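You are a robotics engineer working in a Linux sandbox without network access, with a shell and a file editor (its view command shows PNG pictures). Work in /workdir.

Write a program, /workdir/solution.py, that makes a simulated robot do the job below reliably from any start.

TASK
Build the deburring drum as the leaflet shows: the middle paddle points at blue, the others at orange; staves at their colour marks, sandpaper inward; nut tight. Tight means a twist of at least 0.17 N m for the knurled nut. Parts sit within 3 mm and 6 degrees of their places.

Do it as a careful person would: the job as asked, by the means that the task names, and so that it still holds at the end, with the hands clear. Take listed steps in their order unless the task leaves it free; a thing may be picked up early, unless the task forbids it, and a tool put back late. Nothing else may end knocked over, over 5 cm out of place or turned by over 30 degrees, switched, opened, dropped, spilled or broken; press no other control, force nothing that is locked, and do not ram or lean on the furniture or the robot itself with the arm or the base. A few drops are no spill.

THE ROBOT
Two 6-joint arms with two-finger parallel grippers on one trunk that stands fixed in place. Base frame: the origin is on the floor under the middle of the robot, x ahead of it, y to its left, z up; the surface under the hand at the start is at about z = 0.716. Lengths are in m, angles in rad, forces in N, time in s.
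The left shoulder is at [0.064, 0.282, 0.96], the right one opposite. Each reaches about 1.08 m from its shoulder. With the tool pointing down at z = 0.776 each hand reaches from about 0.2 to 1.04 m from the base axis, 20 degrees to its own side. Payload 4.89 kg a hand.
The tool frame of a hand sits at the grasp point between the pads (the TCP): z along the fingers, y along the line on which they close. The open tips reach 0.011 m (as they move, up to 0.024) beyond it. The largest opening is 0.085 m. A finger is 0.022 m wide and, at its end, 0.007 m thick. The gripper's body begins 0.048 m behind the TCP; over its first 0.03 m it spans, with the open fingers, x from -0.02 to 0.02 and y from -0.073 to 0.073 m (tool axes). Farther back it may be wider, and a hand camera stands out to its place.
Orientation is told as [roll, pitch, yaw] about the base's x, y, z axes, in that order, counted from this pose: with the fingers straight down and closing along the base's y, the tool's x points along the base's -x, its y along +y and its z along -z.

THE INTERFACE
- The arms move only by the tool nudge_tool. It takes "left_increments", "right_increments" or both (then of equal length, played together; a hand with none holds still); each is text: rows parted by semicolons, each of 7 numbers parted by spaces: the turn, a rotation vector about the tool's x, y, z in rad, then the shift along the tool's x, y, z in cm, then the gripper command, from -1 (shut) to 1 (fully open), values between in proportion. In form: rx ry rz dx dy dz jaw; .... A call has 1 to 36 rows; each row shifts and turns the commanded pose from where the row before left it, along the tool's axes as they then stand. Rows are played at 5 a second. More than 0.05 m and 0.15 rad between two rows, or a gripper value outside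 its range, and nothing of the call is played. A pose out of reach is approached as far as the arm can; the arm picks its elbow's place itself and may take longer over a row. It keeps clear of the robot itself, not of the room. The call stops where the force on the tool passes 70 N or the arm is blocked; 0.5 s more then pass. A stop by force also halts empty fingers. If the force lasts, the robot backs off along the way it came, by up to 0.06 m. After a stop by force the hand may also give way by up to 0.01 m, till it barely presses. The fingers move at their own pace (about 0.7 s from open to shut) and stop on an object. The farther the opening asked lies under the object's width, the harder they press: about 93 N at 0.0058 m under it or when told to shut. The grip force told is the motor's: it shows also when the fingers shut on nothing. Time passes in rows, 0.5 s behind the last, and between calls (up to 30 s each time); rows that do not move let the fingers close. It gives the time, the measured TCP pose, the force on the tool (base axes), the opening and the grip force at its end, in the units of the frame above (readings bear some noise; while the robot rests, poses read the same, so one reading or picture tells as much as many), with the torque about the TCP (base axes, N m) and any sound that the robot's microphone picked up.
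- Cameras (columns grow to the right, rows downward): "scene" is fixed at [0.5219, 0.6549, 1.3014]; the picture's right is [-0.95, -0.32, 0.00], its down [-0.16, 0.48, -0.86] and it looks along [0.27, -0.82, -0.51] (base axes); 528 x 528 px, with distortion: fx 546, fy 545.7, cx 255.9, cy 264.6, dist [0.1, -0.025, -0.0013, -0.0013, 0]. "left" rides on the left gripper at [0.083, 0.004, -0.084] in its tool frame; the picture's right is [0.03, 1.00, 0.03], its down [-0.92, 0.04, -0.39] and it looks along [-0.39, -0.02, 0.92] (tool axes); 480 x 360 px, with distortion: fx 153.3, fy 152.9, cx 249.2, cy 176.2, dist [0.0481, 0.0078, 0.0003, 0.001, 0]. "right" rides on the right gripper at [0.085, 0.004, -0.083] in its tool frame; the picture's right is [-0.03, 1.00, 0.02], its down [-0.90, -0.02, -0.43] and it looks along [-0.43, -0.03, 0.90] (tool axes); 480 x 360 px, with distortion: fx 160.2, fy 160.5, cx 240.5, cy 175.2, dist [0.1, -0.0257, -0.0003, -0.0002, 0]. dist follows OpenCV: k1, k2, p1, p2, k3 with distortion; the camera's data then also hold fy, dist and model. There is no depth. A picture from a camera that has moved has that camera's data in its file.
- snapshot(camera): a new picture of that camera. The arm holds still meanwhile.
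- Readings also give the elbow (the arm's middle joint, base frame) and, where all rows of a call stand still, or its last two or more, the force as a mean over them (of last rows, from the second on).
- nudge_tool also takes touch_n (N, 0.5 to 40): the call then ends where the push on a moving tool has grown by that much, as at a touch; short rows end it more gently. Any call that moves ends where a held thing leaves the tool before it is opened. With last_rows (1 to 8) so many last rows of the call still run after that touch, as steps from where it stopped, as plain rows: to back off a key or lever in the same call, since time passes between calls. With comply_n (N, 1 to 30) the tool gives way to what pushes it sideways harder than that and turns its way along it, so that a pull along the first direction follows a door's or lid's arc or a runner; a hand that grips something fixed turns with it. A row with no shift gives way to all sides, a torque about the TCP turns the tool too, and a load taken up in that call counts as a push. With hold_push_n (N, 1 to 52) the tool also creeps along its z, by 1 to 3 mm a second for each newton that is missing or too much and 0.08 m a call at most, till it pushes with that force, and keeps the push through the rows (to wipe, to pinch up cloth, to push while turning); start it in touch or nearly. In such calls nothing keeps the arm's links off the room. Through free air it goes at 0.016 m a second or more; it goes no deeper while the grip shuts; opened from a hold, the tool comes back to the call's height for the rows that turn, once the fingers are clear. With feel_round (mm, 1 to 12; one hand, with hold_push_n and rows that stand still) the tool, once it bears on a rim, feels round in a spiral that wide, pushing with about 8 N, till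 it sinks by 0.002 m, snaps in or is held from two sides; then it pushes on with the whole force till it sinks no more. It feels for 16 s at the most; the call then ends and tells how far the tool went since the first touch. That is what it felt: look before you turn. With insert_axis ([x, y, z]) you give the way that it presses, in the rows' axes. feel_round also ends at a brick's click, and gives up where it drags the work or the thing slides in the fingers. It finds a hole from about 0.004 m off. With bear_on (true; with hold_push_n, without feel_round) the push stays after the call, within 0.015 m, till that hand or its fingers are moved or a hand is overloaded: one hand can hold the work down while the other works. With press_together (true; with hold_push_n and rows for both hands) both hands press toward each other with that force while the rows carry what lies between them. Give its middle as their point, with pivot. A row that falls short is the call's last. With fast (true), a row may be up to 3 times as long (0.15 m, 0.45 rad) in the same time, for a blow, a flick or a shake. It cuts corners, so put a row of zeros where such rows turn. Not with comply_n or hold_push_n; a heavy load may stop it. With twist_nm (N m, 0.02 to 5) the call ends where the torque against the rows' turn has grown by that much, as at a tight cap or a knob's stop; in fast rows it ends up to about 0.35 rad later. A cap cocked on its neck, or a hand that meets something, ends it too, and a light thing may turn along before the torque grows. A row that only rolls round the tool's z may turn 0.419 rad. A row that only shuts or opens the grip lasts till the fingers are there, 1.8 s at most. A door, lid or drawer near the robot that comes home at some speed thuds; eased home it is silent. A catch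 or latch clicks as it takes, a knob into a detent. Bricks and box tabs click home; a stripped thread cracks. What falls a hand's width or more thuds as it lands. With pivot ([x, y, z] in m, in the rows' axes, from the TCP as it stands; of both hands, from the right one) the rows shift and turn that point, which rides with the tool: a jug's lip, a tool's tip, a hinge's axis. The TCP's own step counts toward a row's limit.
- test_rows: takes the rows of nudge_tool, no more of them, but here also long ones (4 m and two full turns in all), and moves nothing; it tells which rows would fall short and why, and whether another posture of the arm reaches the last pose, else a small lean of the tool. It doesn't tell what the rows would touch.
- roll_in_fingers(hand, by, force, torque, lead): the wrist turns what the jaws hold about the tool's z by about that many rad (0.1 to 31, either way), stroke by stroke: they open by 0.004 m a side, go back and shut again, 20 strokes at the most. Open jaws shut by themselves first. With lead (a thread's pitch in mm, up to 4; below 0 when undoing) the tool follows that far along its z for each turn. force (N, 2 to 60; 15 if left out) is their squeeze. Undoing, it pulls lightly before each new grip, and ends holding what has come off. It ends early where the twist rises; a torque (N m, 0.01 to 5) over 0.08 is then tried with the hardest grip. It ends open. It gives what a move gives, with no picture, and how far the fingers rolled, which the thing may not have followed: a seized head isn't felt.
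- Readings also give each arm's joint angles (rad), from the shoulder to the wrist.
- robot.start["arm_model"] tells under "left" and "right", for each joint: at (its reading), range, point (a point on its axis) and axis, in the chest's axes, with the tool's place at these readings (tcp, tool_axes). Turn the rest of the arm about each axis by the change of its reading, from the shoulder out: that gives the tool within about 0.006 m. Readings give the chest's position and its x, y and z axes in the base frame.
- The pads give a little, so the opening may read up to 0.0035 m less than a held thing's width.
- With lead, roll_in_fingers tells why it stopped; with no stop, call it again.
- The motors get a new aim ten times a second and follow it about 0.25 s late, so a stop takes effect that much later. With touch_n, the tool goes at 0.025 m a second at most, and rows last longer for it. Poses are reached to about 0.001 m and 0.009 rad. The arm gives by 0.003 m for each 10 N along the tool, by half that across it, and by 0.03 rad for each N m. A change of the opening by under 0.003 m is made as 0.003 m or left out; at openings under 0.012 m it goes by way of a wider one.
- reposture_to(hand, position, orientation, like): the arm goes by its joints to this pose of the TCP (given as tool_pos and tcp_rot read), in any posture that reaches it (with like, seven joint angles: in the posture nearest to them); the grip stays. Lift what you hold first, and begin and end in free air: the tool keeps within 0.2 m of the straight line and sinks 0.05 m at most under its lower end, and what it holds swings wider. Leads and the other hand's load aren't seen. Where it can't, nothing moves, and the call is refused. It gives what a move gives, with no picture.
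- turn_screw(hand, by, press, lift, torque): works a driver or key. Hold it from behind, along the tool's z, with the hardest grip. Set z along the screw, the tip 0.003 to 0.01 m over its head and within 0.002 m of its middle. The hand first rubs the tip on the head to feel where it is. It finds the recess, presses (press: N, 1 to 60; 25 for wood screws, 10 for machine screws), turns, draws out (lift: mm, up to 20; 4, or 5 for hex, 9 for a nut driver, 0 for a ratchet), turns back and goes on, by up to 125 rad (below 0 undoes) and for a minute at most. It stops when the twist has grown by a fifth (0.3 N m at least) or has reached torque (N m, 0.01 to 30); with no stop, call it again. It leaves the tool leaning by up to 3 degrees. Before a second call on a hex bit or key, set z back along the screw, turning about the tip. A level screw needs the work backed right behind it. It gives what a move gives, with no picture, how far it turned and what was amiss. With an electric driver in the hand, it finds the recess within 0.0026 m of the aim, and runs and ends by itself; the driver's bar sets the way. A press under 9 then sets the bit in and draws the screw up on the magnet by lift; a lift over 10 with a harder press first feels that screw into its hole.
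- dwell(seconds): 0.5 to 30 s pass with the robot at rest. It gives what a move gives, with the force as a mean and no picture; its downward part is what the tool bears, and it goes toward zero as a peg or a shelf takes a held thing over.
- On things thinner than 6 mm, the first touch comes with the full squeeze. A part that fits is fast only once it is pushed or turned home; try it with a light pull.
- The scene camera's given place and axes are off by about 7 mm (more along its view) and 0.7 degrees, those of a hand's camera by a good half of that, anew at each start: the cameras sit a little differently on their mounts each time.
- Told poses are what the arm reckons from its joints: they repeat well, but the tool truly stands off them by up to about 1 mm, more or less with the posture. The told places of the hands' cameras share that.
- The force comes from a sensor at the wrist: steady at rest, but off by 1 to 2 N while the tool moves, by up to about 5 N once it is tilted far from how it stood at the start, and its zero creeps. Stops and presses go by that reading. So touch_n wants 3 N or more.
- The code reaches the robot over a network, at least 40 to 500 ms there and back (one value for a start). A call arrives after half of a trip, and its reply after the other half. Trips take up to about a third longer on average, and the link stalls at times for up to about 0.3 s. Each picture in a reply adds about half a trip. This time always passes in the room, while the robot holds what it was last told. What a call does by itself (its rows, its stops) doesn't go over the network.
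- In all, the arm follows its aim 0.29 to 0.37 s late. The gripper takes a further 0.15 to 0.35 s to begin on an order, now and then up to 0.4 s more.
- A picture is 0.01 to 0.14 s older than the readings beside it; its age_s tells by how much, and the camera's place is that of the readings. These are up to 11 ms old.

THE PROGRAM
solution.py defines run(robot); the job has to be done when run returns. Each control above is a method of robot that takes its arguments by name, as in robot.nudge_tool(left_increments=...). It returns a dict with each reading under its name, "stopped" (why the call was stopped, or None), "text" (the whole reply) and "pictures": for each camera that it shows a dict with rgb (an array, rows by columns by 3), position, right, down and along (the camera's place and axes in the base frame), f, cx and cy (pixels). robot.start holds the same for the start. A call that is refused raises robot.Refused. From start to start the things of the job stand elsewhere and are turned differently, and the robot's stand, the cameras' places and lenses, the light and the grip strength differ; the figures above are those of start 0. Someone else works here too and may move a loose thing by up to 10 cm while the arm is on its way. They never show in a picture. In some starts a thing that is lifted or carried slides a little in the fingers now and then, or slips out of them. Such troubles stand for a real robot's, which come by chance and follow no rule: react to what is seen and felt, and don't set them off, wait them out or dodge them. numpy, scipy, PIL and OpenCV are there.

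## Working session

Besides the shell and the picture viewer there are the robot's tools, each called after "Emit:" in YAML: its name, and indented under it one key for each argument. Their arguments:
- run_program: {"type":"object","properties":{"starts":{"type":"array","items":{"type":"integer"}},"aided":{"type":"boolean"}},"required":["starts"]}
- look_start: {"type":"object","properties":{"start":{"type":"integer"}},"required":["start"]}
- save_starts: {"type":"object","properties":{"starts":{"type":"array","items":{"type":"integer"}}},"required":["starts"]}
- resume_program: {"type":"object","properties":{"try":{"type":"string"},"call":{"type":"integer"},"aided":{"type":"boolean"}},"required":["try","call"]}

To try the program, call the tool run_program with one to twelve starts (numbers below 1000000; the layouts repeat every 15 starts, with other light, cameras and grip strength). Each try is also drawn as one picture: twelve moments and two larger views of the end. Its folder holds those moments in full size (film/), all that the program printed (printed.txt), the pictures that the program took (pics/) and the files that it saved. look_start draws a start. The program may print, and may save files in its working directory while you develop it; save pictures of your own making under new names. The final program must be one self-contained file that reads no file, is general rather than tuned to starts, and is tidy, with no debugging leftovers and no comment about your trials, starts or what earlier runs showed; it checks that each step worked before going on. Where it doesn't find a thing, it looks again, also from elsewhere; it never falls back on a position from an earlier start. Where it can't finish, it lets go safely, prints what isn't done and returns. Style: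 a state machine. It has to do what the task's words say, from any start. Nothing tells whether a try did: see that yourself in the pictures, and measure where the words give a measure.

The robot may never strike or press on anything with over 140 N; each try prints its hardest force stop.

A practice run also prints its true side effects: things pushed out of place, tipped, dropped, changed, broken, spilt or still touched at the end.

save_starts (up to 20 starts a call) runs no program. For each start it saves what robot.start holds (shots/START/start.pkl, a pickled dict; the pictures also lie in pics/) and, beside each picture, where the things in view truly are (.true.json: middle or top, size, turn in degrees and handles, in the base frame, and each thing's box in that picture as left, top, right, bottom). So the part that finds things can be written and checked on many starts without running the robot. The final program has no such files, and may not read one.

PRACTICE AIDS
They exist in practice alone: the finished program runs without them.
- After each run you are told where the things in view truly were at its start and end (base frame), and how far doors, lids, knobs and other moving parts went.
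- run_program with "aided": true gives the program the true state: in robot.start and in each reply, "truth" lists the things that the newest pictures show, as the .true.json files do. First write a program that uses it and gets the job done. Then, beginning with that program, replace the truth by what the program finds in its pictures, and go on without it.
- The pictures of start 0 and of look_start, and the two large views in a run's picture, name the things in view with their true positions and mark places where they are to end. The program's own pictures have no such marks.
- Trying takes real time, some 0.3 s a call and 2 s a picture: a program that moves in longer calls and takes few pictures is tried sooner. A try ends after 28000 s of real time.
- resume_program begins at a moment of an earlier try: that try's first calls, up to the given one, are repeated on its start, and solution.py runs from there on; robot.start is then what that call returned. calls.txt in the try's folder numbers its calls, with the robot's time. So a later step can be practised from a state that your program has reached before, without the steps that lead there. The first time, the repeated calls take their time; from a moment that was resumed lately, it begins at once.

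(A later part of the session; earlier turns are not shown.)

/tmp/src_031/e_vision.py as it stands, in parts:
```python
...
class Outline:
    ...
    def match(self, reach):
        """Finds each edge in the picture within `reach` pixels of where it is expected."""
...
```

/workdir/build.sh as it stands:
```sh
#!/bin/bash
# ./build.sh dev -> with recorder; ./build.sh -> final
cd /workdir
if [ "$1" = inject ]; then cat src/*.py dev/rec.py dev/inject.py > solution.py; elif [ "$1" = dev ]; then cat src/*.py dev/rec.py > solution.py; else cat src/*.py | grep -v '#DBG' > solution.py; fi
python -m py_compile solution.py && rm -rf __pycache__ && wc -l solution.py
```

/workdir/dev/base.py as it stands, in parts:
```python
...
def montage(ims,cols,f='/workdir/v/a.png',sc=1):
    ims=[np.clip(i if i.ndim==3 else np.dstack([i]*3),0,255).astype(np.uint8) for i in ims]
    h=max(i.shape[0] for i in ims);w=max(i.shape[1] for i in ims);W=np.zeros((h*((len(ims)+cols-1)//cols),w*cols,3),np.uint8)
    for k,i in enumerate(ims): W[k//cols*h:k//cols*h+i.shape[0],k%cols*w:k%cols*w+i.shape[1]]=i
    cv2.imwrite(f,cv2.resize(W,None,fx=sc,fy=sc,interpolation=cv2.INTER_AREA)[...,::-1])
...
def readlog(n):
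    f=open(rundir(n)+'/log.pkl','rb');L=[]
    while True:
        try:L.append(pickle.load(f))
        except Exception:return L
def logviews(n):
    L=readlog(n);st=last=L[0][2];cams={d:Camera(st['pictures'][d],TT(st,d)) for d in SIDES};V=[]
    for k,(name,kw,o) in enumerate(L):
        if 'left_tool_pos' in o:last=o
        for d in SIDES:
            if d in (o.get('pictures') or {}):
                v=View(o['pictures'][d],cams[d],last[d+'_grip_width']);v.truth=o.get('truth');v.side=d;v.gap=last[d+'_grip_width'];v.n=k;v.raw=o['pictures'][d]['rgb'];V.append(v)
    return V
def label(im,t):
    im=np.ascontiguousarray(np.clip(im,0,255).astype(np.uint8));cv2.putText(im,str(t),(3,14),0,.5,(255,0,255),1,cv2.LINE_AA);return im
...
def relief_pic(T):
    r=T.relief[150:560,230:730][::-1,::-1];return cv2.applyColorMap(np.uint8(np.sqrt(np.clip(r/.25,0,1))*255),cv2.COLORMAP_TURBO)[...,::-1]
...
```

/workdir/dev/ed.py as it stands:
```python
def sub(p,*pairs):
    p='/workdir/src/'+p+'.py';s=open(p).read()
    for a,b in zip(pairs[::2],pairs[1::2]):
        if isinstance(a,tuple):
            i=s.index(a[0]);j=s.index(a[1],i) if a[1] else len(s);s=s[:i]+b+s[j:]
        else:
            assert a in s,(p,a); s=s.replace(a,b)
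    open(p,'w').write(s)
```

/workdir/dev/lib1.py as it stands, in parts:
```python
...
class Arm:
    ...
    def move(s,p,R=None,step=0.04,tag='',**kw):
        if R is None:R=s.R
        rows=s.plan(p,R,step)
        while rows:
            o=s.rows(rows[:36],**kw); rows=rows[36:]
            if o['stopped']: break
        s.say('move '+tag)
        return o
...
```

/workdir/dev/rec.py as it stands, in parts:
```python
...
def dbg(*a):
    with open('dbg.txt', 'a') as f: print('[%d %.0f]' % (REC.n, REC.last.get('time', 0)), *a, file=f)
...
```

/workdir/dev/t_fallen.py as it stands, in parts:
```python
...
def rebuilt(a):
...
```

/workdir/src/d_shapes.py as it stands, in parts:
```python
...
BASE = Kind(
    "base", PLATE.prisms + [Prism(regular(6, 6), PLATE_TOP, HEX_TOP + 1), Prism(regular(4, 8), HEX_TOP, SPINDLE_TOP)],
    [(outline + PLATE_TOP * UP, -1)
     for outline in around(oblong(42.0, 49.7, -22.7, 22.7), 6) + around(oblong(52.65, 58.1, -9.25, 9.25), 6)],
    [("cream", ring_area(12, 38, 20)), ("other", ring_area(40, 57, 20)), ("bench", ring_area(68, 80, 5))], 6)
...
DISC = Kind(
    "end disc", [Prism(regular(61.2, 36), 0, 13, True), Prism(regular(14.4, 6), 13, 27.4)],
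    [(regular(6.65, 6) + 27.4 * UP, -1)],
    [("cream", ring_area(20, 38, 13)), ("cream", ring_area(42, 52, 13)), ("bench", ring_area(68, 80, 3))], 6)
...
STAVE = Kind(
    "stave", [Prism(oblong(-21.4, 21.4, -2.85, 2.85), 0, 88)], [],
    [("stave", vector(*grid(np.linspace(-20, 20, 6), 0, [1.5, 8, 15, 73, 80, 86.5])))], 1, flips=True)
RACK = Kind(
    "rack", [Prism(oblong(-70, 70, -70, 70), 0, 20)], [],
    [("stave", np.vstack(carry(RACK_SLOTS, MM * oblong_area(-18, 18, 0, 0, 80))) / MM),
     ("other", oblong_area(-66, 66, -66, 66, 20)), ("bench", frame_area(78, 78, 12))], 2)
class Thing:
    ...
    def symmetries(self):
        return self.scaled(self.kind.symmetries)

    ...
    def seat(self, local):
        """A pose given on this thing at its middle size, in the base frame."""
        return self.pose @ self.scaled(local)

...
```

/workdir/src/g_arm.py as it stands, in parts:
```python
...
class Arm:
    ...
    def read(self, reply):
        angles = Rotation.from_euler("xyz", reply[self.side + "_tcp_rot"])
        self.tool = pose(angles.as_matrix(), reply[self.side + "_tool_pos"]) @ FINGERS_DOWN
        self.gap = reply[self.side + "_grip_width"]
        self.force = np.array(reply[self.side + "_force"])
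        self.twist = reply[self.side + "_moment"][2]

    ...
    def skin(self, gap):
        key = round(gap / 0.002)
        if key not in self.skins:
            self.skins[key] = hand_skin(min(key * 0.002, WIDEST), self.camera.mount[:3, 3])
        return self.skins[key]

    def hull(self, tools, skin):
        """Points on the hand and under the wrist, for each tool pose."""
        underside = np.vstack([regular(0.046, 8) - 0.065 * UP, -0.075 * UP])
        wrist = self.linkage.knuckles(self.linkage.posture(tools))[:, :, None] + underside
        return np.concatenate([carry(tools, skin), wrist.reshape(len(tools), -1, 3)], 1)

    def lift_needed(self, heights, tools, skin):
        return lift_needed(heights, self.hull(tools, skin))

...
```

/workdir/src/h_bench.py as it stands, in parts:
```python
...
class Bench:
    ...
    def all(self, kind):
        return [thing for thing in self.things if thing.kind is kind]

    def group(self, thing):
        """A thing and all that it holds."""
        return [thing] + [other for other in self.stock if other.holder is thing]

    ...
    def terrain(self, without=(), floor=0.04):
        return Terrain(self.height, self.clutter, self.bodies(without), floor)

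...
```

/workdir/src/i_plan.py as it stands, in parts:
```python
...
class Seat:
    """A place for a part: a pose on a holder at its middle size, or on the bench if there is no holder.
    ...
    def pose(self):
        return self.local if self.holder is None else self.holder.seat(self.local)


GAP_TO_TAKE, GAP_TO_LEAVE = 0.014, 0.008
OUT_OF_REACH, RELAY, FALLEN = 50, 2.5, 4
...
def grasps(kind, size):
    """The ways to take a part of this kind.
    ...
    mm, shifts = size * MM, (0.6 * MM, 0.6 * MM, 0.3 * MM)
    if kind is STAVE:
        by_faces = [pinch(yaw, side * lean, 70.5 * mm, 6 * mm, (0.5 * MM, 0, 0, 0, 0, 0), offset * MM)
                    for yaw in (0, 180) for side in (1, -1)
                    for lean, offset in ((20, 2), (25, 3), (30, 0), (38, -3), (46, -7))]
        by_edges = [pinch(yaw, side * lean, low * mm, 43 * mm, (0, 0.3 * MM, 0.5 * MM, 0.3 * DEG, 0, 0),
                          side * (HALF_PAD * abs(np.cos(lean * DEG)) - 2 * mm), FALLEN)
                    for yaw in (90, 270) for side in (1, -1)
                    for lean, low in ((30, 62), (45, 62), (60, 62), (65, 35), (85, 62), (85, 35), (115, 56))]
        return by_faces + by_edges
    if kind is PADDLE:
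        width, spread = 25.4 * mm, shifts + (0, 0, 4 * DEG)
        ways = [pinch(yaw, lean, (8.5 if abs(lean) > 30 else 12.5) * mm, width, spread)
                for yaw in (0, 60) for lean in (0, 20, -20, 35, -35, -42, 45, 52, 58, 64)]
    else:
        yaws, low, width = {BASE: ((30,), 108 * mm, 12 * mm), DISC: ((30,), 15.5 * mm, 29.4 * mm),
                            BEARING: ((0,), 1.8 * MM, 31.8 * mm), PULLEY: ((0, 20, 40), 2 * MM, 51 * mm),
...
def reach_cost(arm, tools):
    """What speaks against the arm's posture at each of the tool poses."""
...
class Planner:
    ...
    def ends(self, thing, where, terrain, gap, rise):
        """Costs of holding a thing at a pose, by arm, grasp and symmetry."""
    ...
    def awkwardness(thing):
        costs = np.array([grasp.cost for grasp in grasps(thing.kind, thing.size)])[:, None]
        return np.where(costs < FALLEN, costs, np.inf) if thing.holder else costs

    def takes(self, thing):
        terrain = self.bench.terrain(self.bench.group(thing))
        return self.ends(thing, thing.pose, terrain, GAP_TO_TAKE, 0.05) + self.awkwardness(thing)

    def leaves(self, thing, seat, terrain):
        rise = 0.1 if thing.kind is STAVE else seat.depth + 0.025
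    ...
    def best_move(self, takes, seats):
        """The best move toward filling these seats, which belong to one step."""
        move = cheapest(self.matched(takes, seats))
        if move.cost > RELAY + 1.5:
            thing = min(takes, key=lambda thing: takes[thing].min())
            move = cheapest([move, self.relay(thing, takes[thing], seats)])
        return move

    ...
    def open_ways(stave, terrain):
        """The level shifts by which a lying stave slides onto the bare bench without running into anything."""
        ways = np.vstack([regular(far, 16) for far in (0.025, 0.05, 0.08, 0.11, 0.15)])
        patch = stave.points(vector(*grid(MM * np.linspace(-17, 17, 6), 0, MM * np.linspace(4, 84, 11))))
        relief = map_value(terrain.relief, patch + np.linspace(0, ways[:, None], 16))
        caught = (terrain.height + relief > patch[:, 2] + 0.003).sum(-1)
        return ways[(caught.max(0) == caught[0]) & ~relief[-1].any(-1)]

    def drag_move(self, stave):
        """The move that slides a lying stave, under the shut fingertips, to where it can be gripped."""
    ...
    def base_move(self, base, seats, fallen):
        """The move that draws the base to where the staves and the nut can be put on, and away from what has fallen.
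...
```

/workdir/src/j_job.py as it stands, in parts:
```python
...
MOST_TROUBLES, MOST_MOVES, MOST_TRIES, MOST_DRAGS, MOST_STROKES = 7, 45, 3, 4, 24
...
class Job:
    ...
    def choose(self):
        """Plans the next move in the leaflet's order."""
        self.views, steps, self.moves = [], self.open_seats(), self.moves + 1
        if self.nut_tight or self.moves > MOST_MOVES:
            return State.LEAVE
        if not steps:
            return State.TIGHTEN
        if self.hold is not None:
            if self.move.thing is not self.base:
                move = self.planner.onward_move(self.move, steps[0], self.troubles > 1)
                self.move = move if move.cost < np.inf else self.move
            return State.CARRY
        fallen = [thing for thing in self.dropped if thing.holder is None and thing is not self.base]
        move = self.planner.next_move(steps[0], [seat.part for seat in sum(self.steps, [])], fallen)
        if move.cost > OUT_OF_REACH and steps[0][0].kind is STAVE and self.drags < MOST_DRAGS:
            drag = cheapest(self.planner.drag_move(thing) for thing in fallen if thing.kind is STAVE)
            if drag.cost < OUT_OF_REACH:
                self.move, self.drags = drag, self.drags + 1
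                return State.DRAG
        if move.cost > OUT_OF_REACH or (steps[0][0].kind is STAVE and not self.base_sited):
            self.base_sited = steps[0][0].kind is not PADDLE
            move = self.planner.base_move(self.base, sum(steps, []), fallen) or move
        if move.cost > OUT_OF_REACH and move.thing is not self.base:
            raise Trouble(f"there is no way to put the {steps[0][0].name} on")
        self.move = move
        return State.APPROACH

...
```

View /workdir/v/a.png

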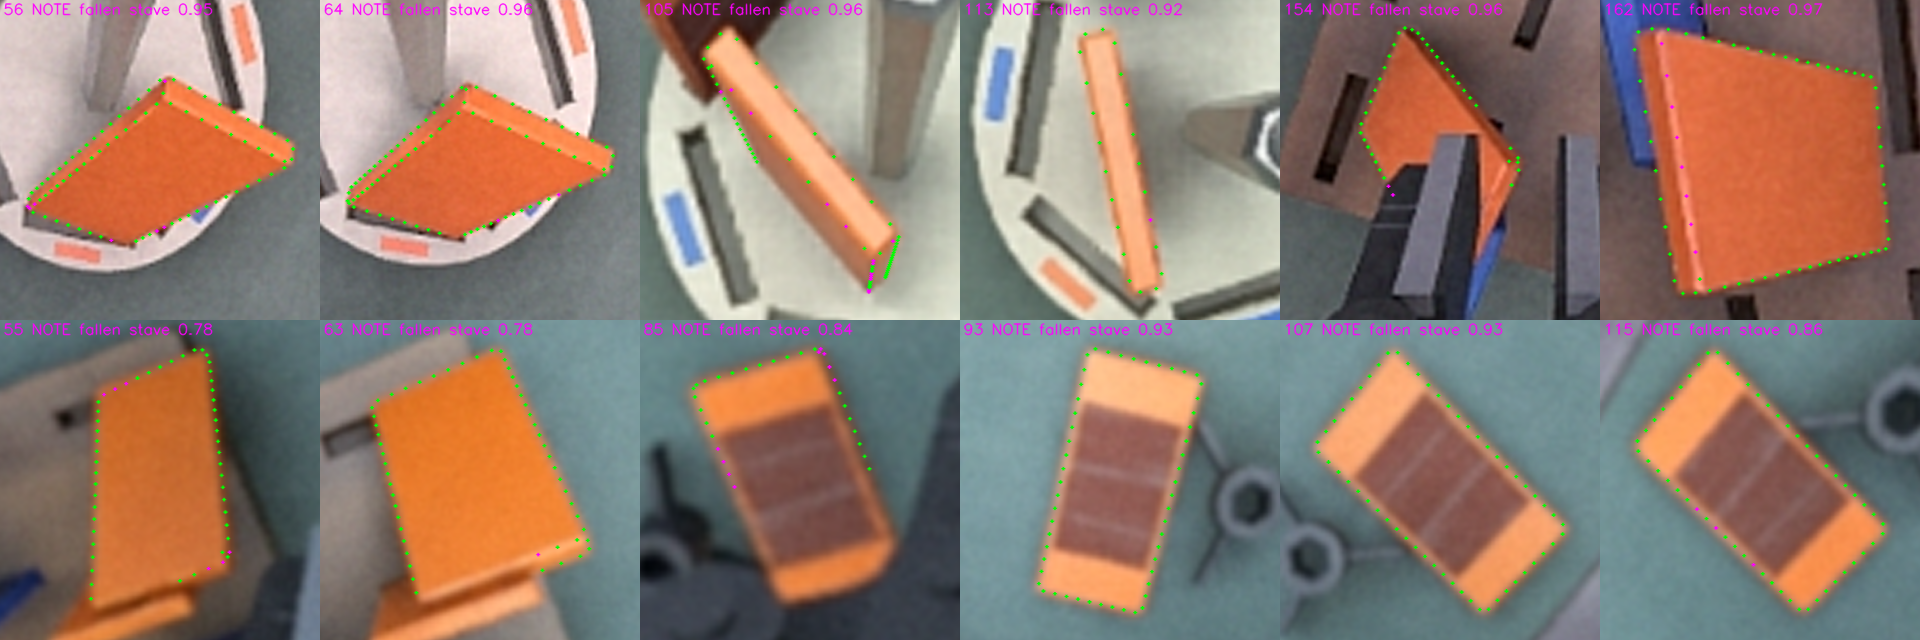

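```bash
cd /workdir && export OMP_NUM_THREADS=1 OPENBLAS_NUM_THREADS=1 && cat > /tmp/t.py <<'E'
exec(open('/workdir/dev/t_fallen.py').read())
d=R('035_81');L=readlog(d)
for k in range(163,171): print(k,L[k][0],{a[6:]:b for a,b in L[k][2].items() if a in('right_grip_width','right_force','right_tool_pos','right_tcp_rot')})
V=logviews(d);ims=[label(v.raw,v.n) for v in V if 158<=v.n<=173]
_s=seeks
seeks=lambda d:list(_s(d))[:2]
B,t,W,P,seats=rebuilt('035_86');ims+=[label(v.raw,v.n) for v in W[:3]];montage(ims[-8:],4)
T=B.terrain([t]);print(t.pose)
for g in grasps(STAVE,t.size):
    if g.width>.02:
        tools=t.pose@t.symmetries@g.tool
        for arm in P.arms:
            rc=reach_cost(arm,tools);pts=arm.hull(tools,arm.skin(g.width+GAP_TO_TAKE));a,b=lift_needed(T.parts,pts),lift_needed(T.clutter,pts)
            for k in range(2):
                if a[k]<.03 and tools[k,2,2]<0: print(arm.side,tools[k,:3,2],'reach %.1f parts %.3f clutter %.3f'%(rc[k],a[k],b[k]))
E
python /tmp/t.py; grep -A8 "^\[16[2-9]" runs/035_start81/dbg.txt | head -12 | cut -c1-140
```

```text
163 nudge_tool {'tool_pos': [0.4765, -0.5951, 1.0467], 'tcp_rot': [0.004, 0.005, -0.696], 'force': [0.1, -0.3, 0.4], 'grip_width': 0.0543}
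164 nudge_tool {'tool_pos': [0.7378, 0.1165, 0.8812], 'tcp_rot': [0.588, 0.445, -1.145], 'force': [-0.3, -0.3, 1.8], 'grip_width': 0.0543}
165 nudge_tool {'tool_pos': [0.7383, 0.1159, 0.8811], 'tcp_rot': [0.588, 0.445, -1.145], 'force': [-0.5, -0.2, 2.2], 'grip_width': 0.0205}
166 snapshot {}
167 nudge_tool {'tool_pos': [0.7488, 0.1329, 0.8287], 'tcp_rot': [0.586, 0.445, -1.154], 'force': [-1.1, 0.0, 2.1], 'grip_width': 0.0205}
168 nudge_tool {'tool_pos': [0.7487, 0.1327, 0.8289], 'tcp_rot': [0.58, 0.447, -1.157], 'force': [-0.9, 0.2, 3.3], 'grip_width': 0.0147}
169 nudge_tool {'tool_pos': [0.7487, 0.1327, 0.8288], 'tcp_rot': [0.59, 0.449, -1.154], 'force': [-0.6, 0.0, 2.7], 'grip_width': 0.0231}
170 nudge_tool {'tool_pos': [0.7557, 0.0612, 0.9214], 'tcp_rot': [-0.028, 0.22, -1.573], 'force': [-0.3, 0.3, 0.4], 'grip_width': 0.0231}
[[ 0.593 -0.634 -0.496  0.913]
 [ 0.803  0.428  0.414  0.199]
 [-0.05  -0.644  0.763  0.745]
 [ 0.     0.     0.     1.   ]]
left [ 0.113 -0.144 -0.983] reach 0.0 parts 0.011 clutter -0.074
right [ 0.113 -0.144 -0.983] reach inf parts 0.011 clutter -0.074
left [-0.097  0.01  -0.995] reach 0.1 parts 0.014 clutter -0.076
right [-0.097  0.01  -0.995] reach inf parts 0.014 clutter -0.076
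left [-0.301  0.164 -0.94 ] reach inf parts 0.011 clutter -0.073
left [-0.797  0.578 -0.176] reach inf parts 0.005 clutter 0.238
right [-0.301  0.164 -0.94 ] reach inf parts 0.011 clutter -0.066
right [-0.797  0.578 -0.176] reach inf parts 0.005 clutter 0.238
left [-0.365  0.213 -0.906] reach inf parts -0.030 clutter -0.017
left [-0.784  0.563 -0.261] reach inf parts -0.022 clutter 0.192
right [-0.365  0.213 -0.906] reach inf parts -0.030 clutter -0.004
right [-0.784  0.563 -0.261] reach inf parts -0.022 clutter 0.192
left [-0.588  0.39  -0.708] reach inf parts 0.013 clutter 0.009
left [-0.675  0.462 -0.575] reach inf parts -0.001 clutter 0.132
right [-0.588  0.39  -0.708] reach inf parts 0.013 clutter 0.022
right [-0.675  0.462 -0.575] reach inf parts -0.001 clutter 0.132
left [-0.588  0.39  -0.708] reach inf parts -0.026 clutter 0.046
left [-0.675  0.462 -0.575] reach inf parts -0.021 clutter 0.106
right [-0.588  0.39  -0.708] reach inf parts -0.026 clutter 0.059
right [-0.675  0.462 -0.575] reach inf parts -0.021 clutter 0.106
left [-0.784  0.563 -0.261] reach inf parts -0.006 clutter 0.175
left [-0.365  0.213 -0.906] reach inf parts -0.014 clutter -0.034
right [-0.784  0.563 -0.261] reach inf parts 0.003 clutter 0.175
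right [-0.365  0.213 -0.906] reach inf parts -0.014 clutter -0.034
left [ 0.113 -0.144 -0.983] reach 0.0 parts 0.011 clutter -0.074
right [ 0.113 -0.144 -0.983] reach inf parts 0.011 clutter -0.074
left [-0.097  0.01  -0.995] reach 0.1 parts 0.014 clutter -0.076
right [-0.097  0.01  -0.995] reach inf parts 0.014 clutter -0.076
left [-0.301  0.164 -0.94 ] reach inf parts 0.011 clutter -0.073
right [-0.301  0.164 -0.94 ] reach inf parts 0.011 clutter -0.073
left [-0.365  0.213 -0.906] reach inf parts -0.030 clutter -0.051
left [-0.784  0.563 -0.261] reach inf parts 0.012 clutter 0.192
right [-0.365  0.213 -0.906] reach inf parts -0.030 clutter -0.051
right [-0.784  0.563 -0.261] reach inf parts 0.020 clutter 0.192
left [-0.588  0.39  -0.708] reach inf parts 0.013 clutter -0.009
left [-0.675  0.462 -0.575] reach inf parts -0.001 clutter 0.132
right [-0.588  0.39  -0.708] reach inf parts 0.013 clutter -0.009
right [-0.675  0.462 -0.575] reach inf parts -0.001 clutter 0.145
left [-0.588  0.39  -0.708] reach inf parts -0.026 clutter 0.027
left [-0.675  0.462 -0.575] reach inf parts -0.021 clutter 0.106
right [-0.588  0.39  -0.708] reach inf parts -0.026 clutter 0.027
right [-0.675  0.462 -0.575] reach inf parts -0.021 clutter 0.106
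left [-0.784  0.563 -0.261] reach inf parts -0.040 clutter 0.175
left [-0.365  0.213 -0.906] reach inf parts -0.014 clutter 0.014
right [-0.784  0.563 -0.261] reach inf parts -0.040 clutter 0.175
right [-0.365  0.213 -0.906] reach inf parts -0.014 clutter 0.029
[162 379]    cand 0.10 0.25 [0.753 0.122 0.753] [0.129 0.989 0.076]
[162 379]    cand 0.85 0.97 [0.775 0.149 0.781] [0.004 0.5   0.866]
[162 379]    cand 0.10 0.25 [0.753 0.122 0.753] [-0.142  0.987 -0.075]
[162 379]    cand 0.84 0.97 [0.775 0.149 0.781] [-0.004  0.5   -0.866]
[162 379]    cand 0.10 0.24 [0.753 0.122 0.753] [0.097 0.993 0.072]
[162 379]    cand 0.84 0.97 [0.775 0.149 0.781] [-0.004 -0.5    0.866]
[162 379]    cand 0.10 0.25 [0.753 0.122 0.753] [0.134 0.988 0.074]
[162 379]    cand 0.85 0.97 [0.775 0.149 0.781] [-0.004  0.5   -0.866]
[162 379]   NOTE fallen orange stave 0.97 [0.0 0.0 0.0 0.0 0.0 0.0] ERR [-0.1 0.5 0.4 -179.8] tilt 30
[162 379] FIND
[162 379] NOTE takes 1.3 up -0.5
[162 379] MOVE orange stave -> orange stave right lean 30 cost 1.3 cpu 48
```

View /workdir/v/a.png

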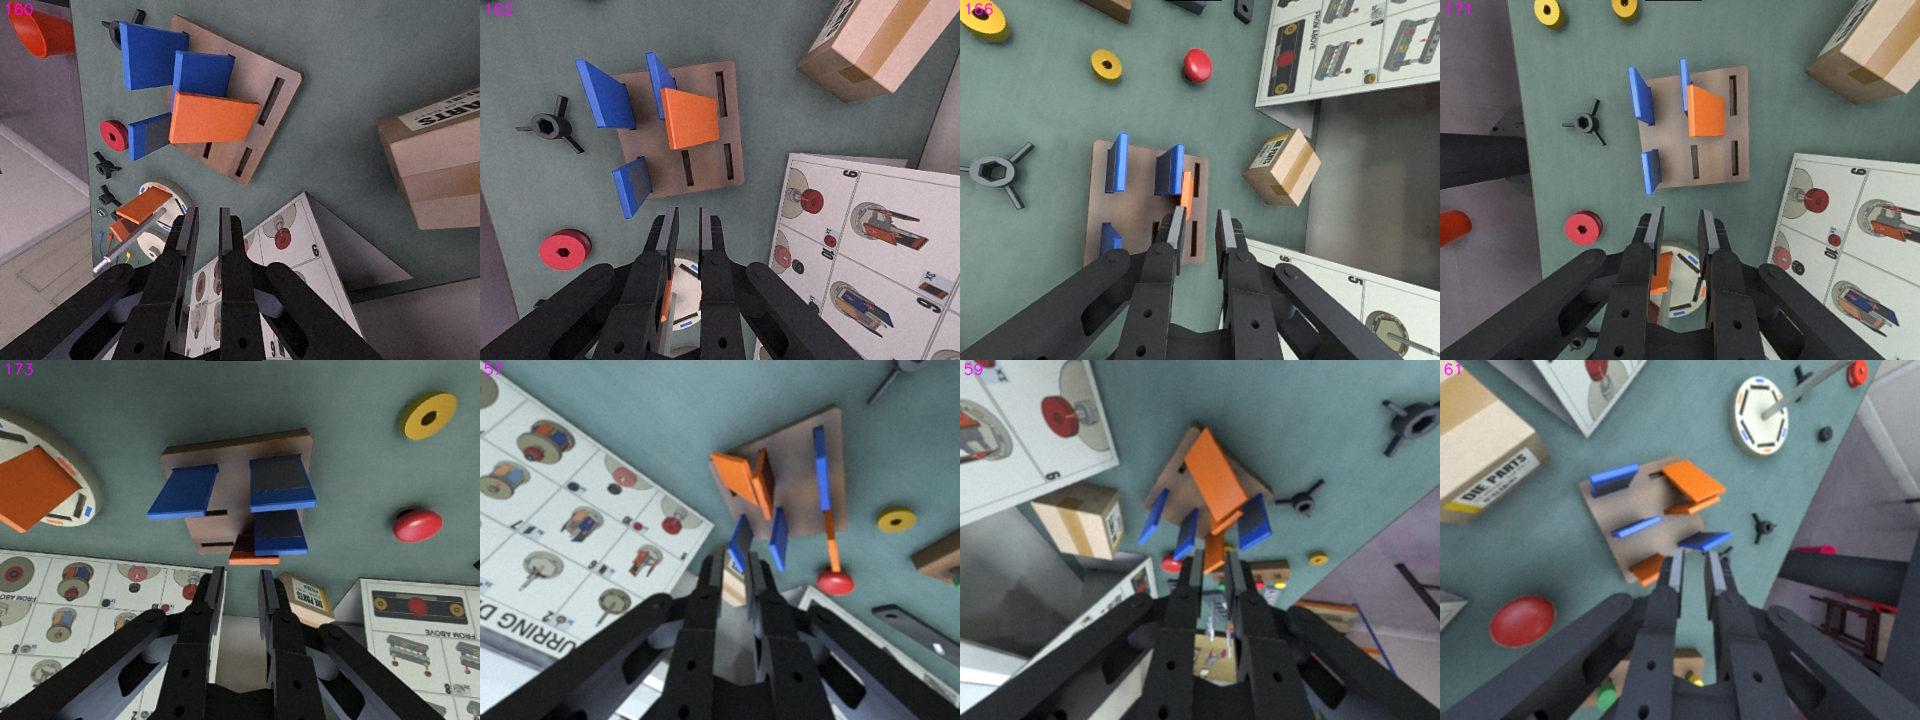

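```bash
cd /workdir && export OMP_NUM_THREADS=1 OPENBLAS_NUM_THREADS=1 && grep "^\[16[3-9]\|^\[17[0-6]" runs/035_start81/dbg.txt | grep "stave" | cut -c1-140; cat > /tmp/t.py <<'E'
exec(open('/workdir/dev/t_fallen.py').read())
_s=seeks
for a in ('035_81','035_86'):
    seeks=lambda d:list(_s(d))[:2 if '86' in a else 99]
    B,t,W,P,seats=rebuilt(a);T=B.terrain([t]);G=grasps(STAVE,t.size)
    o,c=(P.ends(t,t.pose,T,g,.05)+P.awkwardness(t) for g in (GAP_TO_TAKE,0))
    for i in sorted(zip(*np.where(np.isfinite(o))),key=lambda i:o[i])[:8]:
        tool=t.pose@t.symmetries[i[2]]@G[i[1]].tool;print(a,i[0],'%.3f'%G[i[1]].width,tool[:3,3],tool[:3,2],'open %.1f closed %.1f'%(o[i],c[i]))
    m=P.best_move({t:P.takes(t)},seats);print(m.cost,m.seat and m.seat.name)
E
python - <<'E'
exec(open('/workdir/dev/ed.py').read())
sub('i_plan','''                    for lean, low in ((30, 62), (45, 62), (60, 62), (65, 35), (85, 62), (85, 35), (115, 56))]''',
'''                    for lean, low in ((40, 75), (30, 62), (45, 62), (60, 62), (45, 35), (65, 35), (85, 62), (85, 35),
                                      (115, 56))]''')
E
python /tmp/t.py
```

```text
[166 396]   locate orange stave 0.75 [-0.0 -0.2 0.0 0.0 0.3 -0.5] ERR [-0.2 0.6 0.4 -0.4] tilt 30
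[168 407] TROUBLE the fingers did not close on the orange stave
[173 415]   locate orange stave 0.71 [0.2 1.2 0.0 -0.0 -0.2 0.4] ERR [-2.0 0.6 -0.6 0.1] tilt 28
[173 415] MOVE orange stave -> orange stave right lean 30 cost 1.3 cpu 49
[176 421]   locate orange stave 0.65 [2.7 -0.1 0.0 -0.0 -0.4 0.6] ERR [0.7 0.2 -0.6 0.8] tilt 28
035_81 1 0.006 [0.749 0.133 0.829] [ 0.358  0.554 -0.752] open 1.3 closed inf
035_81 0 0.006 [0.749 0.133 0.829] [ 0.358  0.554 -0.752] open 1.4 closed inf
035_81 1 0.006 [0.749 0.133 0.829] [ 0.358  0.554 -0.752] open 1.8 closed inf
035_81 0 0.006 [0.749 0.133 0.829] [ 0.358  0.554 -0.752] open 1.8 closed inf
035_81 0 0.046 [0.764 0.147 0.841] [-0.171 -0.029 -0.985] open 4.4 closed 4.4
035_81 0 0.046 [0.786 0.15  0.804] [-0.255 -0.041 -0.966] open 4.6 closed 4.6
035_81 0 0.046 [0.764 0.147 0.841] [-0.171 -0.029 -0.985] open 5.6 closed 5.6
035_81 0 0.046 [0.786 0.15  0.804] [-0.255 -0.041 -0.966] open 6.0 closed 6.0
1.3294516150183449 orange stave
035_86 0 0.042 [0.898 0.213 0.803] [-0.097  0.01  -0.995] open 4.9 closed 4.9
035_86 0 0.042 [0.898 0.213 0.803] [-0.097  0.01  -0.995] open 6.0 closed 6.0
4.947790700189231 orange stave
```

```bash
cd /workdir && export OMP_NUM_THREADS=1 OPENBLAS_NUM_THREADS=1 && cat > /tmp/t.py <<'E'
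exec(open('/workdir/dev/t_fallen.py').read())
for a in ('034_83','025_35','035_84','033_78'):
    B,t,W,P,seats=rebuilt(a);line=a
    for t in B.things:
        if t.kind is RACK: continue
        T=B.terrain(B.group(t));o,c=(P.ends(t,t.pose,T,g,.05)+P.awkwardness(t) for g in (GAP_TO_TAKE,0));c=np.maximum(o,c)
        line+=' %s %d/%d%s'%(t.kind.name[:2],np.isfinite(c).sum(),np.isfinite(o).sum(),'(+%.1f)'%(c.min()-o.min()) if c.min()>o.min()+.05 else '')
    print(line)
E
python /tmp/t.py; python - <<'E'
exec(open('/workdir/dev/ed.py').read())
sub('i_plan','''        return self.ends(thing, thing.pose, terrain, GAP_TO_TAKE, 0.05) + self.awkwardness(thing)

    def leaves''','''        opened, shut = (self.ends(thing, thing.pose, terrain, gap, 0.05) for gap in (GAP_TO_TAKE, 0))
        return np.maximum(opened, shut) + self.awkwardness(thing)

    def leaves''')
E
./build.sh inject
```

```text
034_83 ba 37/37 en 12/12 pu 214/214 pa 83/83 pa 78/78 pa 63/63 be 6/6 nu 197/197 st 20/20 st 19/19 st 13/13 st 18/18 st 14/14 st 5/5
025_35 ba 36/36 en 18/18 pu 166/166 pa 0/0 pa 30/30(+1.0) pa 0/0 be 190/190 nu 112/112 st 19/19 st 16/16 st 10/10 st 14/14 st 10/10 st 32/32
035_84 ba 37/37 en 40/40 pu 214/214 pa 61/61 pa 83/83 pa 53/53 be 184/185 nu 214/214 st 12/12 st 4/4 st 30/30 st 10/10 st 10/10 st 7/7
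033_78 ba 52/52 en 39/39 pu 212/212 pa 50/50 pa 80/80 pa 99/99 be 223/223 nu 271/271 st 33/33 st 38/38 st 26/26 st 32/32 st 37/37 st 9/9
2238 solution.py
```

Emit:
run_program:
  starts: [81,86,88,89,90,91]
  aided: true

```text
start 81: the program ran to its end; ended at 422 s after 183 calls; force stops 0; side effects: none; picture: runs/036_start81/film.png
truly, at the start (base frame, m): drum base middle [0.744, -0.11, 0.801], turned 22.0 degrees; sanding stave middle [0.764, 0.09, 0.771], turned -80.0 degrees; sanding stave middle [0.71, 0.08, 0.771], turned 99.0 degrees; sanding stave middle [0.819, 0.1, 0.771], turned -80.0 degrees; sanding stave middle [0.695, 0.159, 0.771], turned -80.0 degrees; sanding stave middle [0.804, 0.179, 0.771], turned -81.0 degrees; sanding stave middle [0.75, 0.169, 0.771], turned -80.0 degrees; drum paddle middle [0.599, 0.132, 0.73], turned 98.0 degrees; drum paddle middle [0.596, -0.25, 0.73], turned -88.0 degrees; drum paddle middle [0.586, -0.134, 0.73], turned -56.0 degrees; drum end disc middle [0.767, -0.306, 0.733], turned -157.0 degrees; ball bearing middle [0.569, -0.352, 0.723], turned 76.0 degrees; drive pulley middle [0.597, -0.033, 0.727], turned 119.0 degrees; knurled nut middle [0.625, -0.299, 0.726], turned -63.0 degrees; black plug middle [0.661, -0.408, 0.724], turned -35.0 degrees; green plug middle [0.783, -0.461, 0.723], turned 54.0 degrees
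truly, at the end (base frame, m): drum base middle [0.743, -0.108, 0.801], turned 21.0 degrees; sanding stave middle [0.791, -0.115, 0.771], turned -99.0 degrees; sanding stave middle [0.71, 0.08, 0.771], turned 99.0 degrees; sanding stave middle [0.712, -0.146, 0.771], turned 141.0 degrees; sanding stave middle [0.695, 0.159, 0.771], turned -80.0 degrees; sanding stave middle [0.725, -0.062, 0.771], turned 21.0 degrees; sanding stave middle [0.75, 0.169, 0.771], turned -80.0 degrees; drum paddle middle [0.599, 0.132, 0.73], turned 98.0 degrees; drum paddle middle [0.596, -0.25, 0.73], turned -88.0 degrees; drum paddle middle [0.586, -0.134, 0.73], turned -56.0 degrees; drum end disc middle [0.767, -0.306, 0.733], turned -157.0 degrees; ball bearing middle [0.569, -0.352, 0.723], turned 76.0 degrees; drive pulley middle [0.597, -0.033, 0.727], turned 119.0 degrees; knurled nut middle [0.625, -0.299, 0.726], turned -63.0 degrees; punch holder middle [0.539, 0.533, 0.725], turned -92.0 degrees; blue plug middle [0.569, -0.499, 0.723], turned -11.0 degrees

start 86: the program ran to its end; ended at 437 s after 175 calls; force stops 0; side effects: none; picture: runs/036_start86/film.png
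truly, at the start (base frame, m): drum base middle [0.82, 0.026, 0.801], turned -77.0 degrees; sanding stave middle [0.921, 0.215, 0.773], turned -126.0 degrees; sanding stave middle [0.839, 0.275, 0.773], turned 52.0 degrees; sanding stave middle [0.882, 0.335, 0.773], turned -126.0 degrees; sanding stave middle [0.965, 0.275, 0.773], turned -126.0 degrees; sanding stave middle [0.88, 0.245, 0.773], turned -126.0 degrees; sanding stave middle [0.924, 0.305, 0.773], turned 54.0 degrees; drum paddle middle [0.759, 0.282, 0.736], turned 39.0 degrees; drum paddle middle [0.707, 0.187, 0.736], turned 7.0 degrees; drum paddle middle [0.773, -0.114, 0.736], turned -109.0 degrees; drum end disc middle [0.88, -0.212, 0.739], turned -84.0 degrees; ball bearing middle [0.9, -0.079, 0.73], turned 61.0 degrees; drive pulley middle [0.65, -0.256, 0.733], turned 99.0 degrees; knurled nut middle [0.662, -0.077, 0.733], turned 8.0 degrees; thumb nut middle [0.686, 0.4, 0.733], turned -91.0 degrees; red plug middle [0.679, -0.317, 0.73], turned -30.0 degrees
truly, at the end (base frame, m): drum base middle [0.82, 0.026, 0.801], turned -77.0 degrees; sanding stave middle [0.947, -0.125, 0.728], turned 7.0 degrees; sanding stave middle [0.839, 0.275, 0.773], turned 52.0 degrees; sanding stave middle [0.699, 0.057, 0.728], turned -139.0 degrees; sanding stave middle [0.965, 0.275, 0.773], turned -126.0 degrees; sanding stave middle [0.88, 0.245, 0.773], turned -126.0 degrees; sanding stave middle [0.923, 0.305, 0.773], turned 54.0 degrees; drum paddle middle [0.759, 0.282, 0.736], turned 39.0 degrees; drum paddle middle [0.707, 0.187, 0.736], turned 7.0 degrees; drum paddle middle [0.773, -0.114, 0.736], turned -109.0 degrees; drum end disc middle [0.88, -0.212, 0.739], turned -84.0 degrees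; ball bearing middle [0.9, -0.093, 0.73], turned 58.0 degrees; drive pulley middle [0.65, -0.256, 0.733], turned 99.0 degrees; knurled nut middle [0.662, -0.077, 0.733], turned 8.0 degrees; punch holder middle [0.714, 0.627, 0.731], turned -83.0 degrees; press punch middle [0.746, 0.446, 0.752], turned -75.0 degrees

start 88: the program ran to its end; ended at 496 s after 198 calls; force stops 0; side effects: none; picture: runs/036_start88/film.png
truly, at the start (base frame, m): drum base middle [0.792, -0.202, 0.8], turned 179.0 degrees; sanding stave middle [0.772, -0.006, 0.772], turned 87.0 degrees; sanding stave middle [0.873, -0.011, 0.772], turned -93.0 degrees; sanding stave middle [0.87, -0.086, 0.772], turned -94.0 degrees; sanding stave middle [0.819, -0.083, 0.772], turned 87.0 degrees; sanding stave middle [0.768, -0.081, 0.772], turned -93.0 degrees; sanding stave middle [0.823, -0.009, 0.772], turned 87.0 degrees; drum paddle middle [0.635, 0.073, 0.735], turned -73.0 degrees; drum paddle middle [0.639, -0.087, 0.735], turned -92.0 degrees; drum paddle middle [0.66, -0.316, 0.735], turned 115.0 degrees; drum end disc middle [0.756, -0.415, 0.738], turned 147.0 degrees; ball bearing middle [0.555, -0.149, 0.729], turned 59.0 degrees; drive pulley middle [0.541, -0.244, 0.732], turned -88.0 degrees; knurled nut middle [0.551, -0.372, 0.732], turned 77.0 degrees; red plug middle [0.497, -0.53, 0.729], turned 36.0 degrees; black plug middle [0.564, -0.601, 0.73], turned -9.0 degrees
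truly, at the end (base frame, m): drum base middle [0.792, -0.202, 0.8], turned 179.0 degrees; sanding stave middle [0.772, -0.006, 0.772], turned 87.0 degrees; sanding stave middle [0.793, -0.157, 0.772], turned -1.0 degrees; sanding stave middle [0.87, -0.086, 0.772], turned -94.0 degrees; sanding stave middle [0.831, -0.224, 0.772], turned -121.0 degrees; sanding stave middle [0.768, -0.08, 0.772], turned -92.0 degrees; sanding stave middle [0.753, -0.224, 0.772], turned 119.0 degrees; drum paddle middle [0.635, 0.073, 0.735], turned -73.0 degrees; drum paddle middle [0.639, -0.087, 0.735], turned -92.0 degrees; drum paddle middle [0.66, -0.316, 0.735], turned 115.0 degrees; drum end disc middle [0.756, -0.415, 0.738], turned 147.0 degrees; ball bearing middle [0.555, -0.149, 0.729], turned 59.0 degrees; drive pulley middle [0.541, -0.244, 0.732], turned -88.0 degrees; knurled nut middle [0.551, -0.372, 0.732], turned 77.0 degrees; blue plug middle [0.488, -0.628, 0.729], turned -12.0 degrees; red plug middle [0.497, -0.53, 0.729], turned 36.0 degrees

start 89: the program ran to its end; ended at 429 s after 156 calls; force stops 0; side effects: none; picture: runs/036_start89/film.png
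truly, at the start (base frame, m): drum base middle [0.873, -0.065, 0.794], turned 85.0 degrees; sanding stave middle [0.808, 0.144, 0.766], turned 98.0 degrees; sanding stave middle [0.819, 0.069, 0.766], turned 98.0 degrees; sanding stave middle [0.86, 0.152, 0.766], turned 98.0 degrees; sanding stave middle [0.911, 0.159, 0.766], turned 98.0 degrees; sanding stave middle [0.871, 0.076, 0.766], turned 98.0 degrees; sanding stave middle [0.922, 0.084, 0.766], turned -81.0 degrees; drum paddle middle [0.669, -0.297, 0.728], turned 156.0 degrees; drum paddle middle [0.62, 0.016, 0.728], turned 146.0 degrees; drum paddle middle [0.728, -0.019, 0.728], turned -39.0 degrees; drum end disc middle [0.883, -0.243, 0.731], turned -58.0 degrees; ball bearing middle [0.751, -0.122, 0.722], turned -138.0 degrees; drive pulley middle [0.646, 0.184, 0.725], turned -140.0 degrees; knurled nut middle [0.722, 0.126, 0.725], turned 172.0 degrees; thumb nut middle [0.63, 0.419, 0.725], turned -136.0 degrees; press punch middle [0.688, 0.443, 0.741], turned -72.0 degrees
truly, at the end (base frame, m): drum base middle [0.874, -0.065, 0.794], turned 85.0 degrees; sanding stave middle [0.891, 0.015, 0.74], turned 152.0 degrees; sanding stave middle [0.82, 0.069, 0.766], turned 99.0 degrees; sanding stave middle [0.828, -0.062, 0.766], turned 85.0 degrees; sanding stave middle [0.911, 0.159, 0.766], turned 99.0 degrees; sanding stave middle [0.95, -0.018, 0.72], turned -129.0 degrees; sanding stave middle [0.922, 0.084, 0.766], turned -81.0 degrees; drum paddle middle [0.669, -0.297, 0.728], turned 156.0 degrees; drum paddle middle [0.62, 0.016, 0.728], turned 146.0 degrees; drum paddle middle [0.728, -0.019, 0.728], turned -39.0 degrees; drum end disc middle [0.883, -0.243, 0.731], turned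 -58.0 degrees; ball bearing middle [0.751, -0.122, 0.722], turned -138.0 degrees; drive pulley middle [0.646, 0.184, 0.725], turned -140.0 degrees; knurled nut middle [0.722, 0.126, 0.725], turned 172.0 degrees; punch holder middle [0.618, 0.58, 0.723], turned -82.0 degrees; thumb nut middle [0.63, 0.419, 0.725], turned -136.0 degrees

start 90: the program ran to its end; ended at 886 s after 342 calls; force stops 0; side effects: none; picture: runs/036_start90/film.png
truly, at the start (base frame, m): drum base middle [0.857, -0.079, 0.789], turned -67.0 degrees; sanding stave middle [0.796, 0.114, 0.763], turned -83.0 degrees; sanding stave middle [0.788, 0.185, 0.763], turned -83.0 degrees; sanding stave middle [0.894, 0.125, 0.763], turned -83.0 degrees; sanding stave middle [0.845, 0.12, 0.763], turned 97.0 degrees; sanding stave middle [0.885, 0.197, 0.763], turned 97.0 degrees; sanding stave middle [0.837, 0.191, 0.763], turned -83.0 degrees; drum paddle middle [0.731, 0.106, 0.726], turned -160.0 degrees; drum paddle middle [0.729, 0.003, 0.726], turned 158.0 degrees; drum paddle middle [0.724, -0.16, 0.726], turned -103.0 degrees; drum end disc middle [0.896, -0.268, 0.73], turned 112.0 degrees; ball bearing middle [0.936, 0.05, 0.721], turned 128.0 degrees; drive pulley middle [0.963, -0.146, 0.724], turned -172.0 degrees; knurled nut middle [0.684, -0.285, 0.724], turned -174.0 degrees; red plug middle [0.696, -0.39, 0.721], turned 22.0 degrees; thumb nut middle [0.678, 0.293, 0.724], turned -145.0 degrees
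truly, at the end (base frame, m): drum base middle [0.856, -0.079, 0.789], turned -67.0 degrees; sanding stave middle [0.822, -0.053, 0.763], turned 53.0 degrees; sanding stave middle [0.896, -0.063, 0.763], turned 113.0 degrees; sanding stave middle [0.85, -0.122, 0.763], turned -7.0 degrees; drum paddle middle [0.713, 0.076, 0.726], turned 147.0 degrees; drum paddle middle [0.729, 0.003, 0.726], turned 158.0 degrees; drum paddle middle [0.724, -0.16, 0.726], turned -103.0 degrees; drum end disc middle [0.896, -0.268, 0.73], turned 112.0 degrees; drive pulley middle [0.963, -0.146, 0.724], turned -172.0 degrees; knurled nut middle [0.684, -0.285, 0.724], turned -174.0 degrees; blue plug middle [0.646, -0.431, 0.721], turned 16.0 degrees; black plug middle [0.724, -0.492, 0.722], turned -25.0 degrees; red plug middle [0.696, -0.39, 0.721], turned 22.0 degrees

start 91: the program ran to its end; ended at 507 s after 203 calls; force stops 0; side effects: none; picture: runs/036_start91/film.png
truly, at the start (base frame, m): drum base middle [0.871, -0.034, 0.791], turned -125.0 degrees; sanding stave middle [0.843, 0.194, 0.764], turned 113.0 degrees; sanding stave middle [0.937, 0.234, 0.764], turned 113.0 degrees; sanding stave middle [0.919, 0.145, 0.764], turned -67.0 degrees; sanding stave middle [0.89, 0.214, 0.764], turned -67.0 degrees; sanding stave middle [0.872, 0.125, 0.764], turned 113.0 degrees; sanding stave middle [0.966, 0.165, 0.764], turned 113.0 degrees; drum paddle middle [0.756, 0.208, 0.726], turned -178.0 degrees; drum paddle middle [0.702, -0.001, 0.726], turned -74.0 degrees; drum paddle middle [0.694, -0.13, 0.726], turned -83.0 degrees; drum end disc middle [0.851, -0.31, 0.729], turned -120.0 degrees; ball bearing middle [0.719, 0.135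, 0.72], turned 53.0 degrees; drive pulley middle [0.671, -0.239, 0.723], turned 72.0 degrees; knurled nut middle [0.661, -0.319, 0.723], turned -87.0 degrees; thumb nut middle [0.67, 0.317, 0.723], turned -75.0 degrees; press punch middle [0.732, 0.395, 0.744], turned -97.0 degrees
truly, at the end (base frame, m): drum base middle [0.872, -0.032, 0.791], turned -125.0 degrees; sanding stave middle [0.876, 0.014, 0.764], turned -5.0 degrees; sanding stave middle [0.937, 0.234, 0.764], turned 113.0 degrees; sanding stave middle [0.831, -0.051, 0.764], turned 115.0 degrees; sanding stave middle [0.89, 0.214, 0.764], turned -67.0 degrees; sanding stave middle [0.909, -0.057, 0.764], turned -125.0 degrees; sanding stave middle [0.966, 0.165, 0.764], turned 113.0 degrees; drum paddle middle [0.694, -0.13, 0.726], turned -83.0 degrees; drum end disc middle [0.851, -0.31, 0.729], turned -120.0 degrees; drive pulley middle [0.671, -0.239, 0.723], turned 72.0 degrees; knurled nut middle [0.661, -0.319, 0.723], turned -87.0 degrees; blue plug middle [0.607, -0.417, 0.72], turned -7.0 degrees; black plug middle [0.657, -0.454, 0.721], turned -7.0 degrees; yellow plug middle [0.69, -0.487, 0.72], turned -40.0 degrees; punch holder middle [0.748, 0.603, 0.722], turned -105.0 degrees; red plug middle [0.659, -0.385, 0.72], turned 51.0 degrees
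```

```bash
cd /workdir && python dev/story.py 36 | sed 's/<takes \([^ ]*\) up \([^>]*\)>/<\1>/g' | cut -c1-500
```

```text
036_81: stL30 
    inj@42 f.94/t26 <4.4> stL40c4 stL30 
    inj@89 f.90/t90 f.97/t90 <1.8> stL-46 stR38 
    inj@142 f.93/t0 f.96/t0 <0.1> stR30 | The drum is built and its nut is tight.
036_86: stL-38 
    inj@41 f.96/t77 f.94/t77 <6.1> stL-65c8 !(left hand): held thing left tool@72 f.94/t90 f.90/t90 <inf> stL-38 
    inj@104 f.96/t90 f.98/t90 <inf> STL-65c15 <inf> stL40c4 !fingers did not close on orange stave@147 f.91/t90 f.94/t90 <inf> stL40c5 !fingers did not close on orange stave@173 | Not done: the orange stave is not on; the ora
036_88: stL38 
    inj@39 f.98/t0 f.95/t0 <0.1> stL38 
    inj@87 f.97/t0 f.93/t0 <0.1> stR38 stR25 
    inj@136 f.79/t14 f.90/t14 <5.8> STR-30c10 stR25 <sunk 0.3> | The drum is built and its nut is tight.
036_89: stR38 
    inj@40 f.89/t90 f.88/t90 <inf> stL38 
    inj@71 f.82/t0 f.79/t0 <inf> stL38 <inf> stR38 
    inj@121 f.94/t90 f.92/t90 <inf> !there is no way to put orange stave on@143 <inf> !there is no way to put orange stave on@147 <inf> !there is no way to put orange stave on@151 <inf> !there is no way to put orange stave on@155 | Not done: the orange stave is not on; the ora
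036_90: stL46 
    inj@40 f.94/t90 f.93/t90 <inf> stR38 
    inj@71 f.87/t90 f.91/t90 <inf> stR40c5 !fingers did not close on orange stave@98 f.93/t90 f.94/t90 <inf> stR-40c6 <sunk -1.2> <inf> stL46 
    inj@155 f.92/t90 f.90/t90 <inf> <dragged > f.94/t90 f.92/t90 <4.5> stR40c5 !fingers did not close on orange stave@206 f.95/t90 f.89/t90 <4.5> stR40c5 !fingers did not close on orange stave@234 f.94/t90 f.84/t90 <4.6> stR60c6 <inf> <dragged > f.88/t90 f.89/t90 <5.9> STL40c9 !fingers did not close on orange stave@304 <5.3> STL60c10 stL-38 | The drum is built and its nut is tight.
036_91: stL38 
    inj@40 f.95/t90 f.83/t90 <4.7> stR60c6 stL38 
    inj@88 f.93/t90 f.91/t90 <4.6> STL45c8 stL38 
    inj@135 f.92/t72 f.91/t72 <5.0> stL60c5 <sunk 2.1> stL38 | The drum is built and its nut is tight.
```

```bash
cd /workdir && export OMP_NUM_THREADS=1 OPENBLAS_NUM_THREADS=1 && python - <<'E'
exec(open('/workdir/dev/ed.py').read())
sub('i_plan','''((40, 75), (30, 62), (45, 62), (60, 62), (45, 35), (65, 35), (85, 62), (85, 35),
                                      (115, 56))]''','''((30, 62), (45, 62), (60, 62), (45, 35), (65, 35), (85, 62), (85, 35), (115, 56))]''')
sub('j_job','if move.cost > OUT_OF_REACH and steps[0][0].kind is STAVE and self.drags < MOST_DRAGS:','if (move.cost > OUT_OF_REACH or move.thing not in fallen) and self.drags < MOST_DRAGS:')
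E
cat > /tmp/t.py <<'E'
exec(open('/workdir/dev/t_fallen.py').read())
import re,collections
_s=seeks;ims=[]
for a,k in (('036_89',2),('036_86',4)):
    seeks=lambda d:list(_s(d))[:k]
    B,t,W,P,seats=rebuilt(a);m=P.drag_move(t);print(a,t.middle,m.cost,len(P.open_ways(t,B.terrain([t]))),P.base_move(B.all(BASE)[0],seats+[Seat(DISC,0)],[t]) is not None)
    ims+=[label(W[-1].raw,a),cv2.resize(relief_pic(B.terrain()),(440,360))]
montage(ims,4,sc=.8)
C=collections.defaultdict(list)
for f in glob.glob('/workdir/runs/0[23]*/dbg.txt'):
    if int(f.split('/')[-2][:3])<26: continue
    for b in open(f).read().split('MOVE ')[1:]:
        m=re.match(r'\w+ stave -> .* lean (\S+) cost (\S+)',b)
        if m and float(m[2])>4 and abs(int(m[1])) in (30,40,45,60,65,85,115): C[abs(int(m[1]))].append('X' if 'did not close' in b else 'L' if 'TROUBLE stopped' in b else '.')
for k in sorted(C):print(k,''.join(C[k]))
E
python /tmp/t.py
```

```text
036_89 [0.897 0.011 0.742] 8.189285167687661 3 True
036_86 [ 0.948 -0.124  0.727] 5.225219286563448 27 False
30 ...
40 X.XXX.XX
45 ...L........L...X.
60 ..L........
65 ..L........
85 ...
115 .
```

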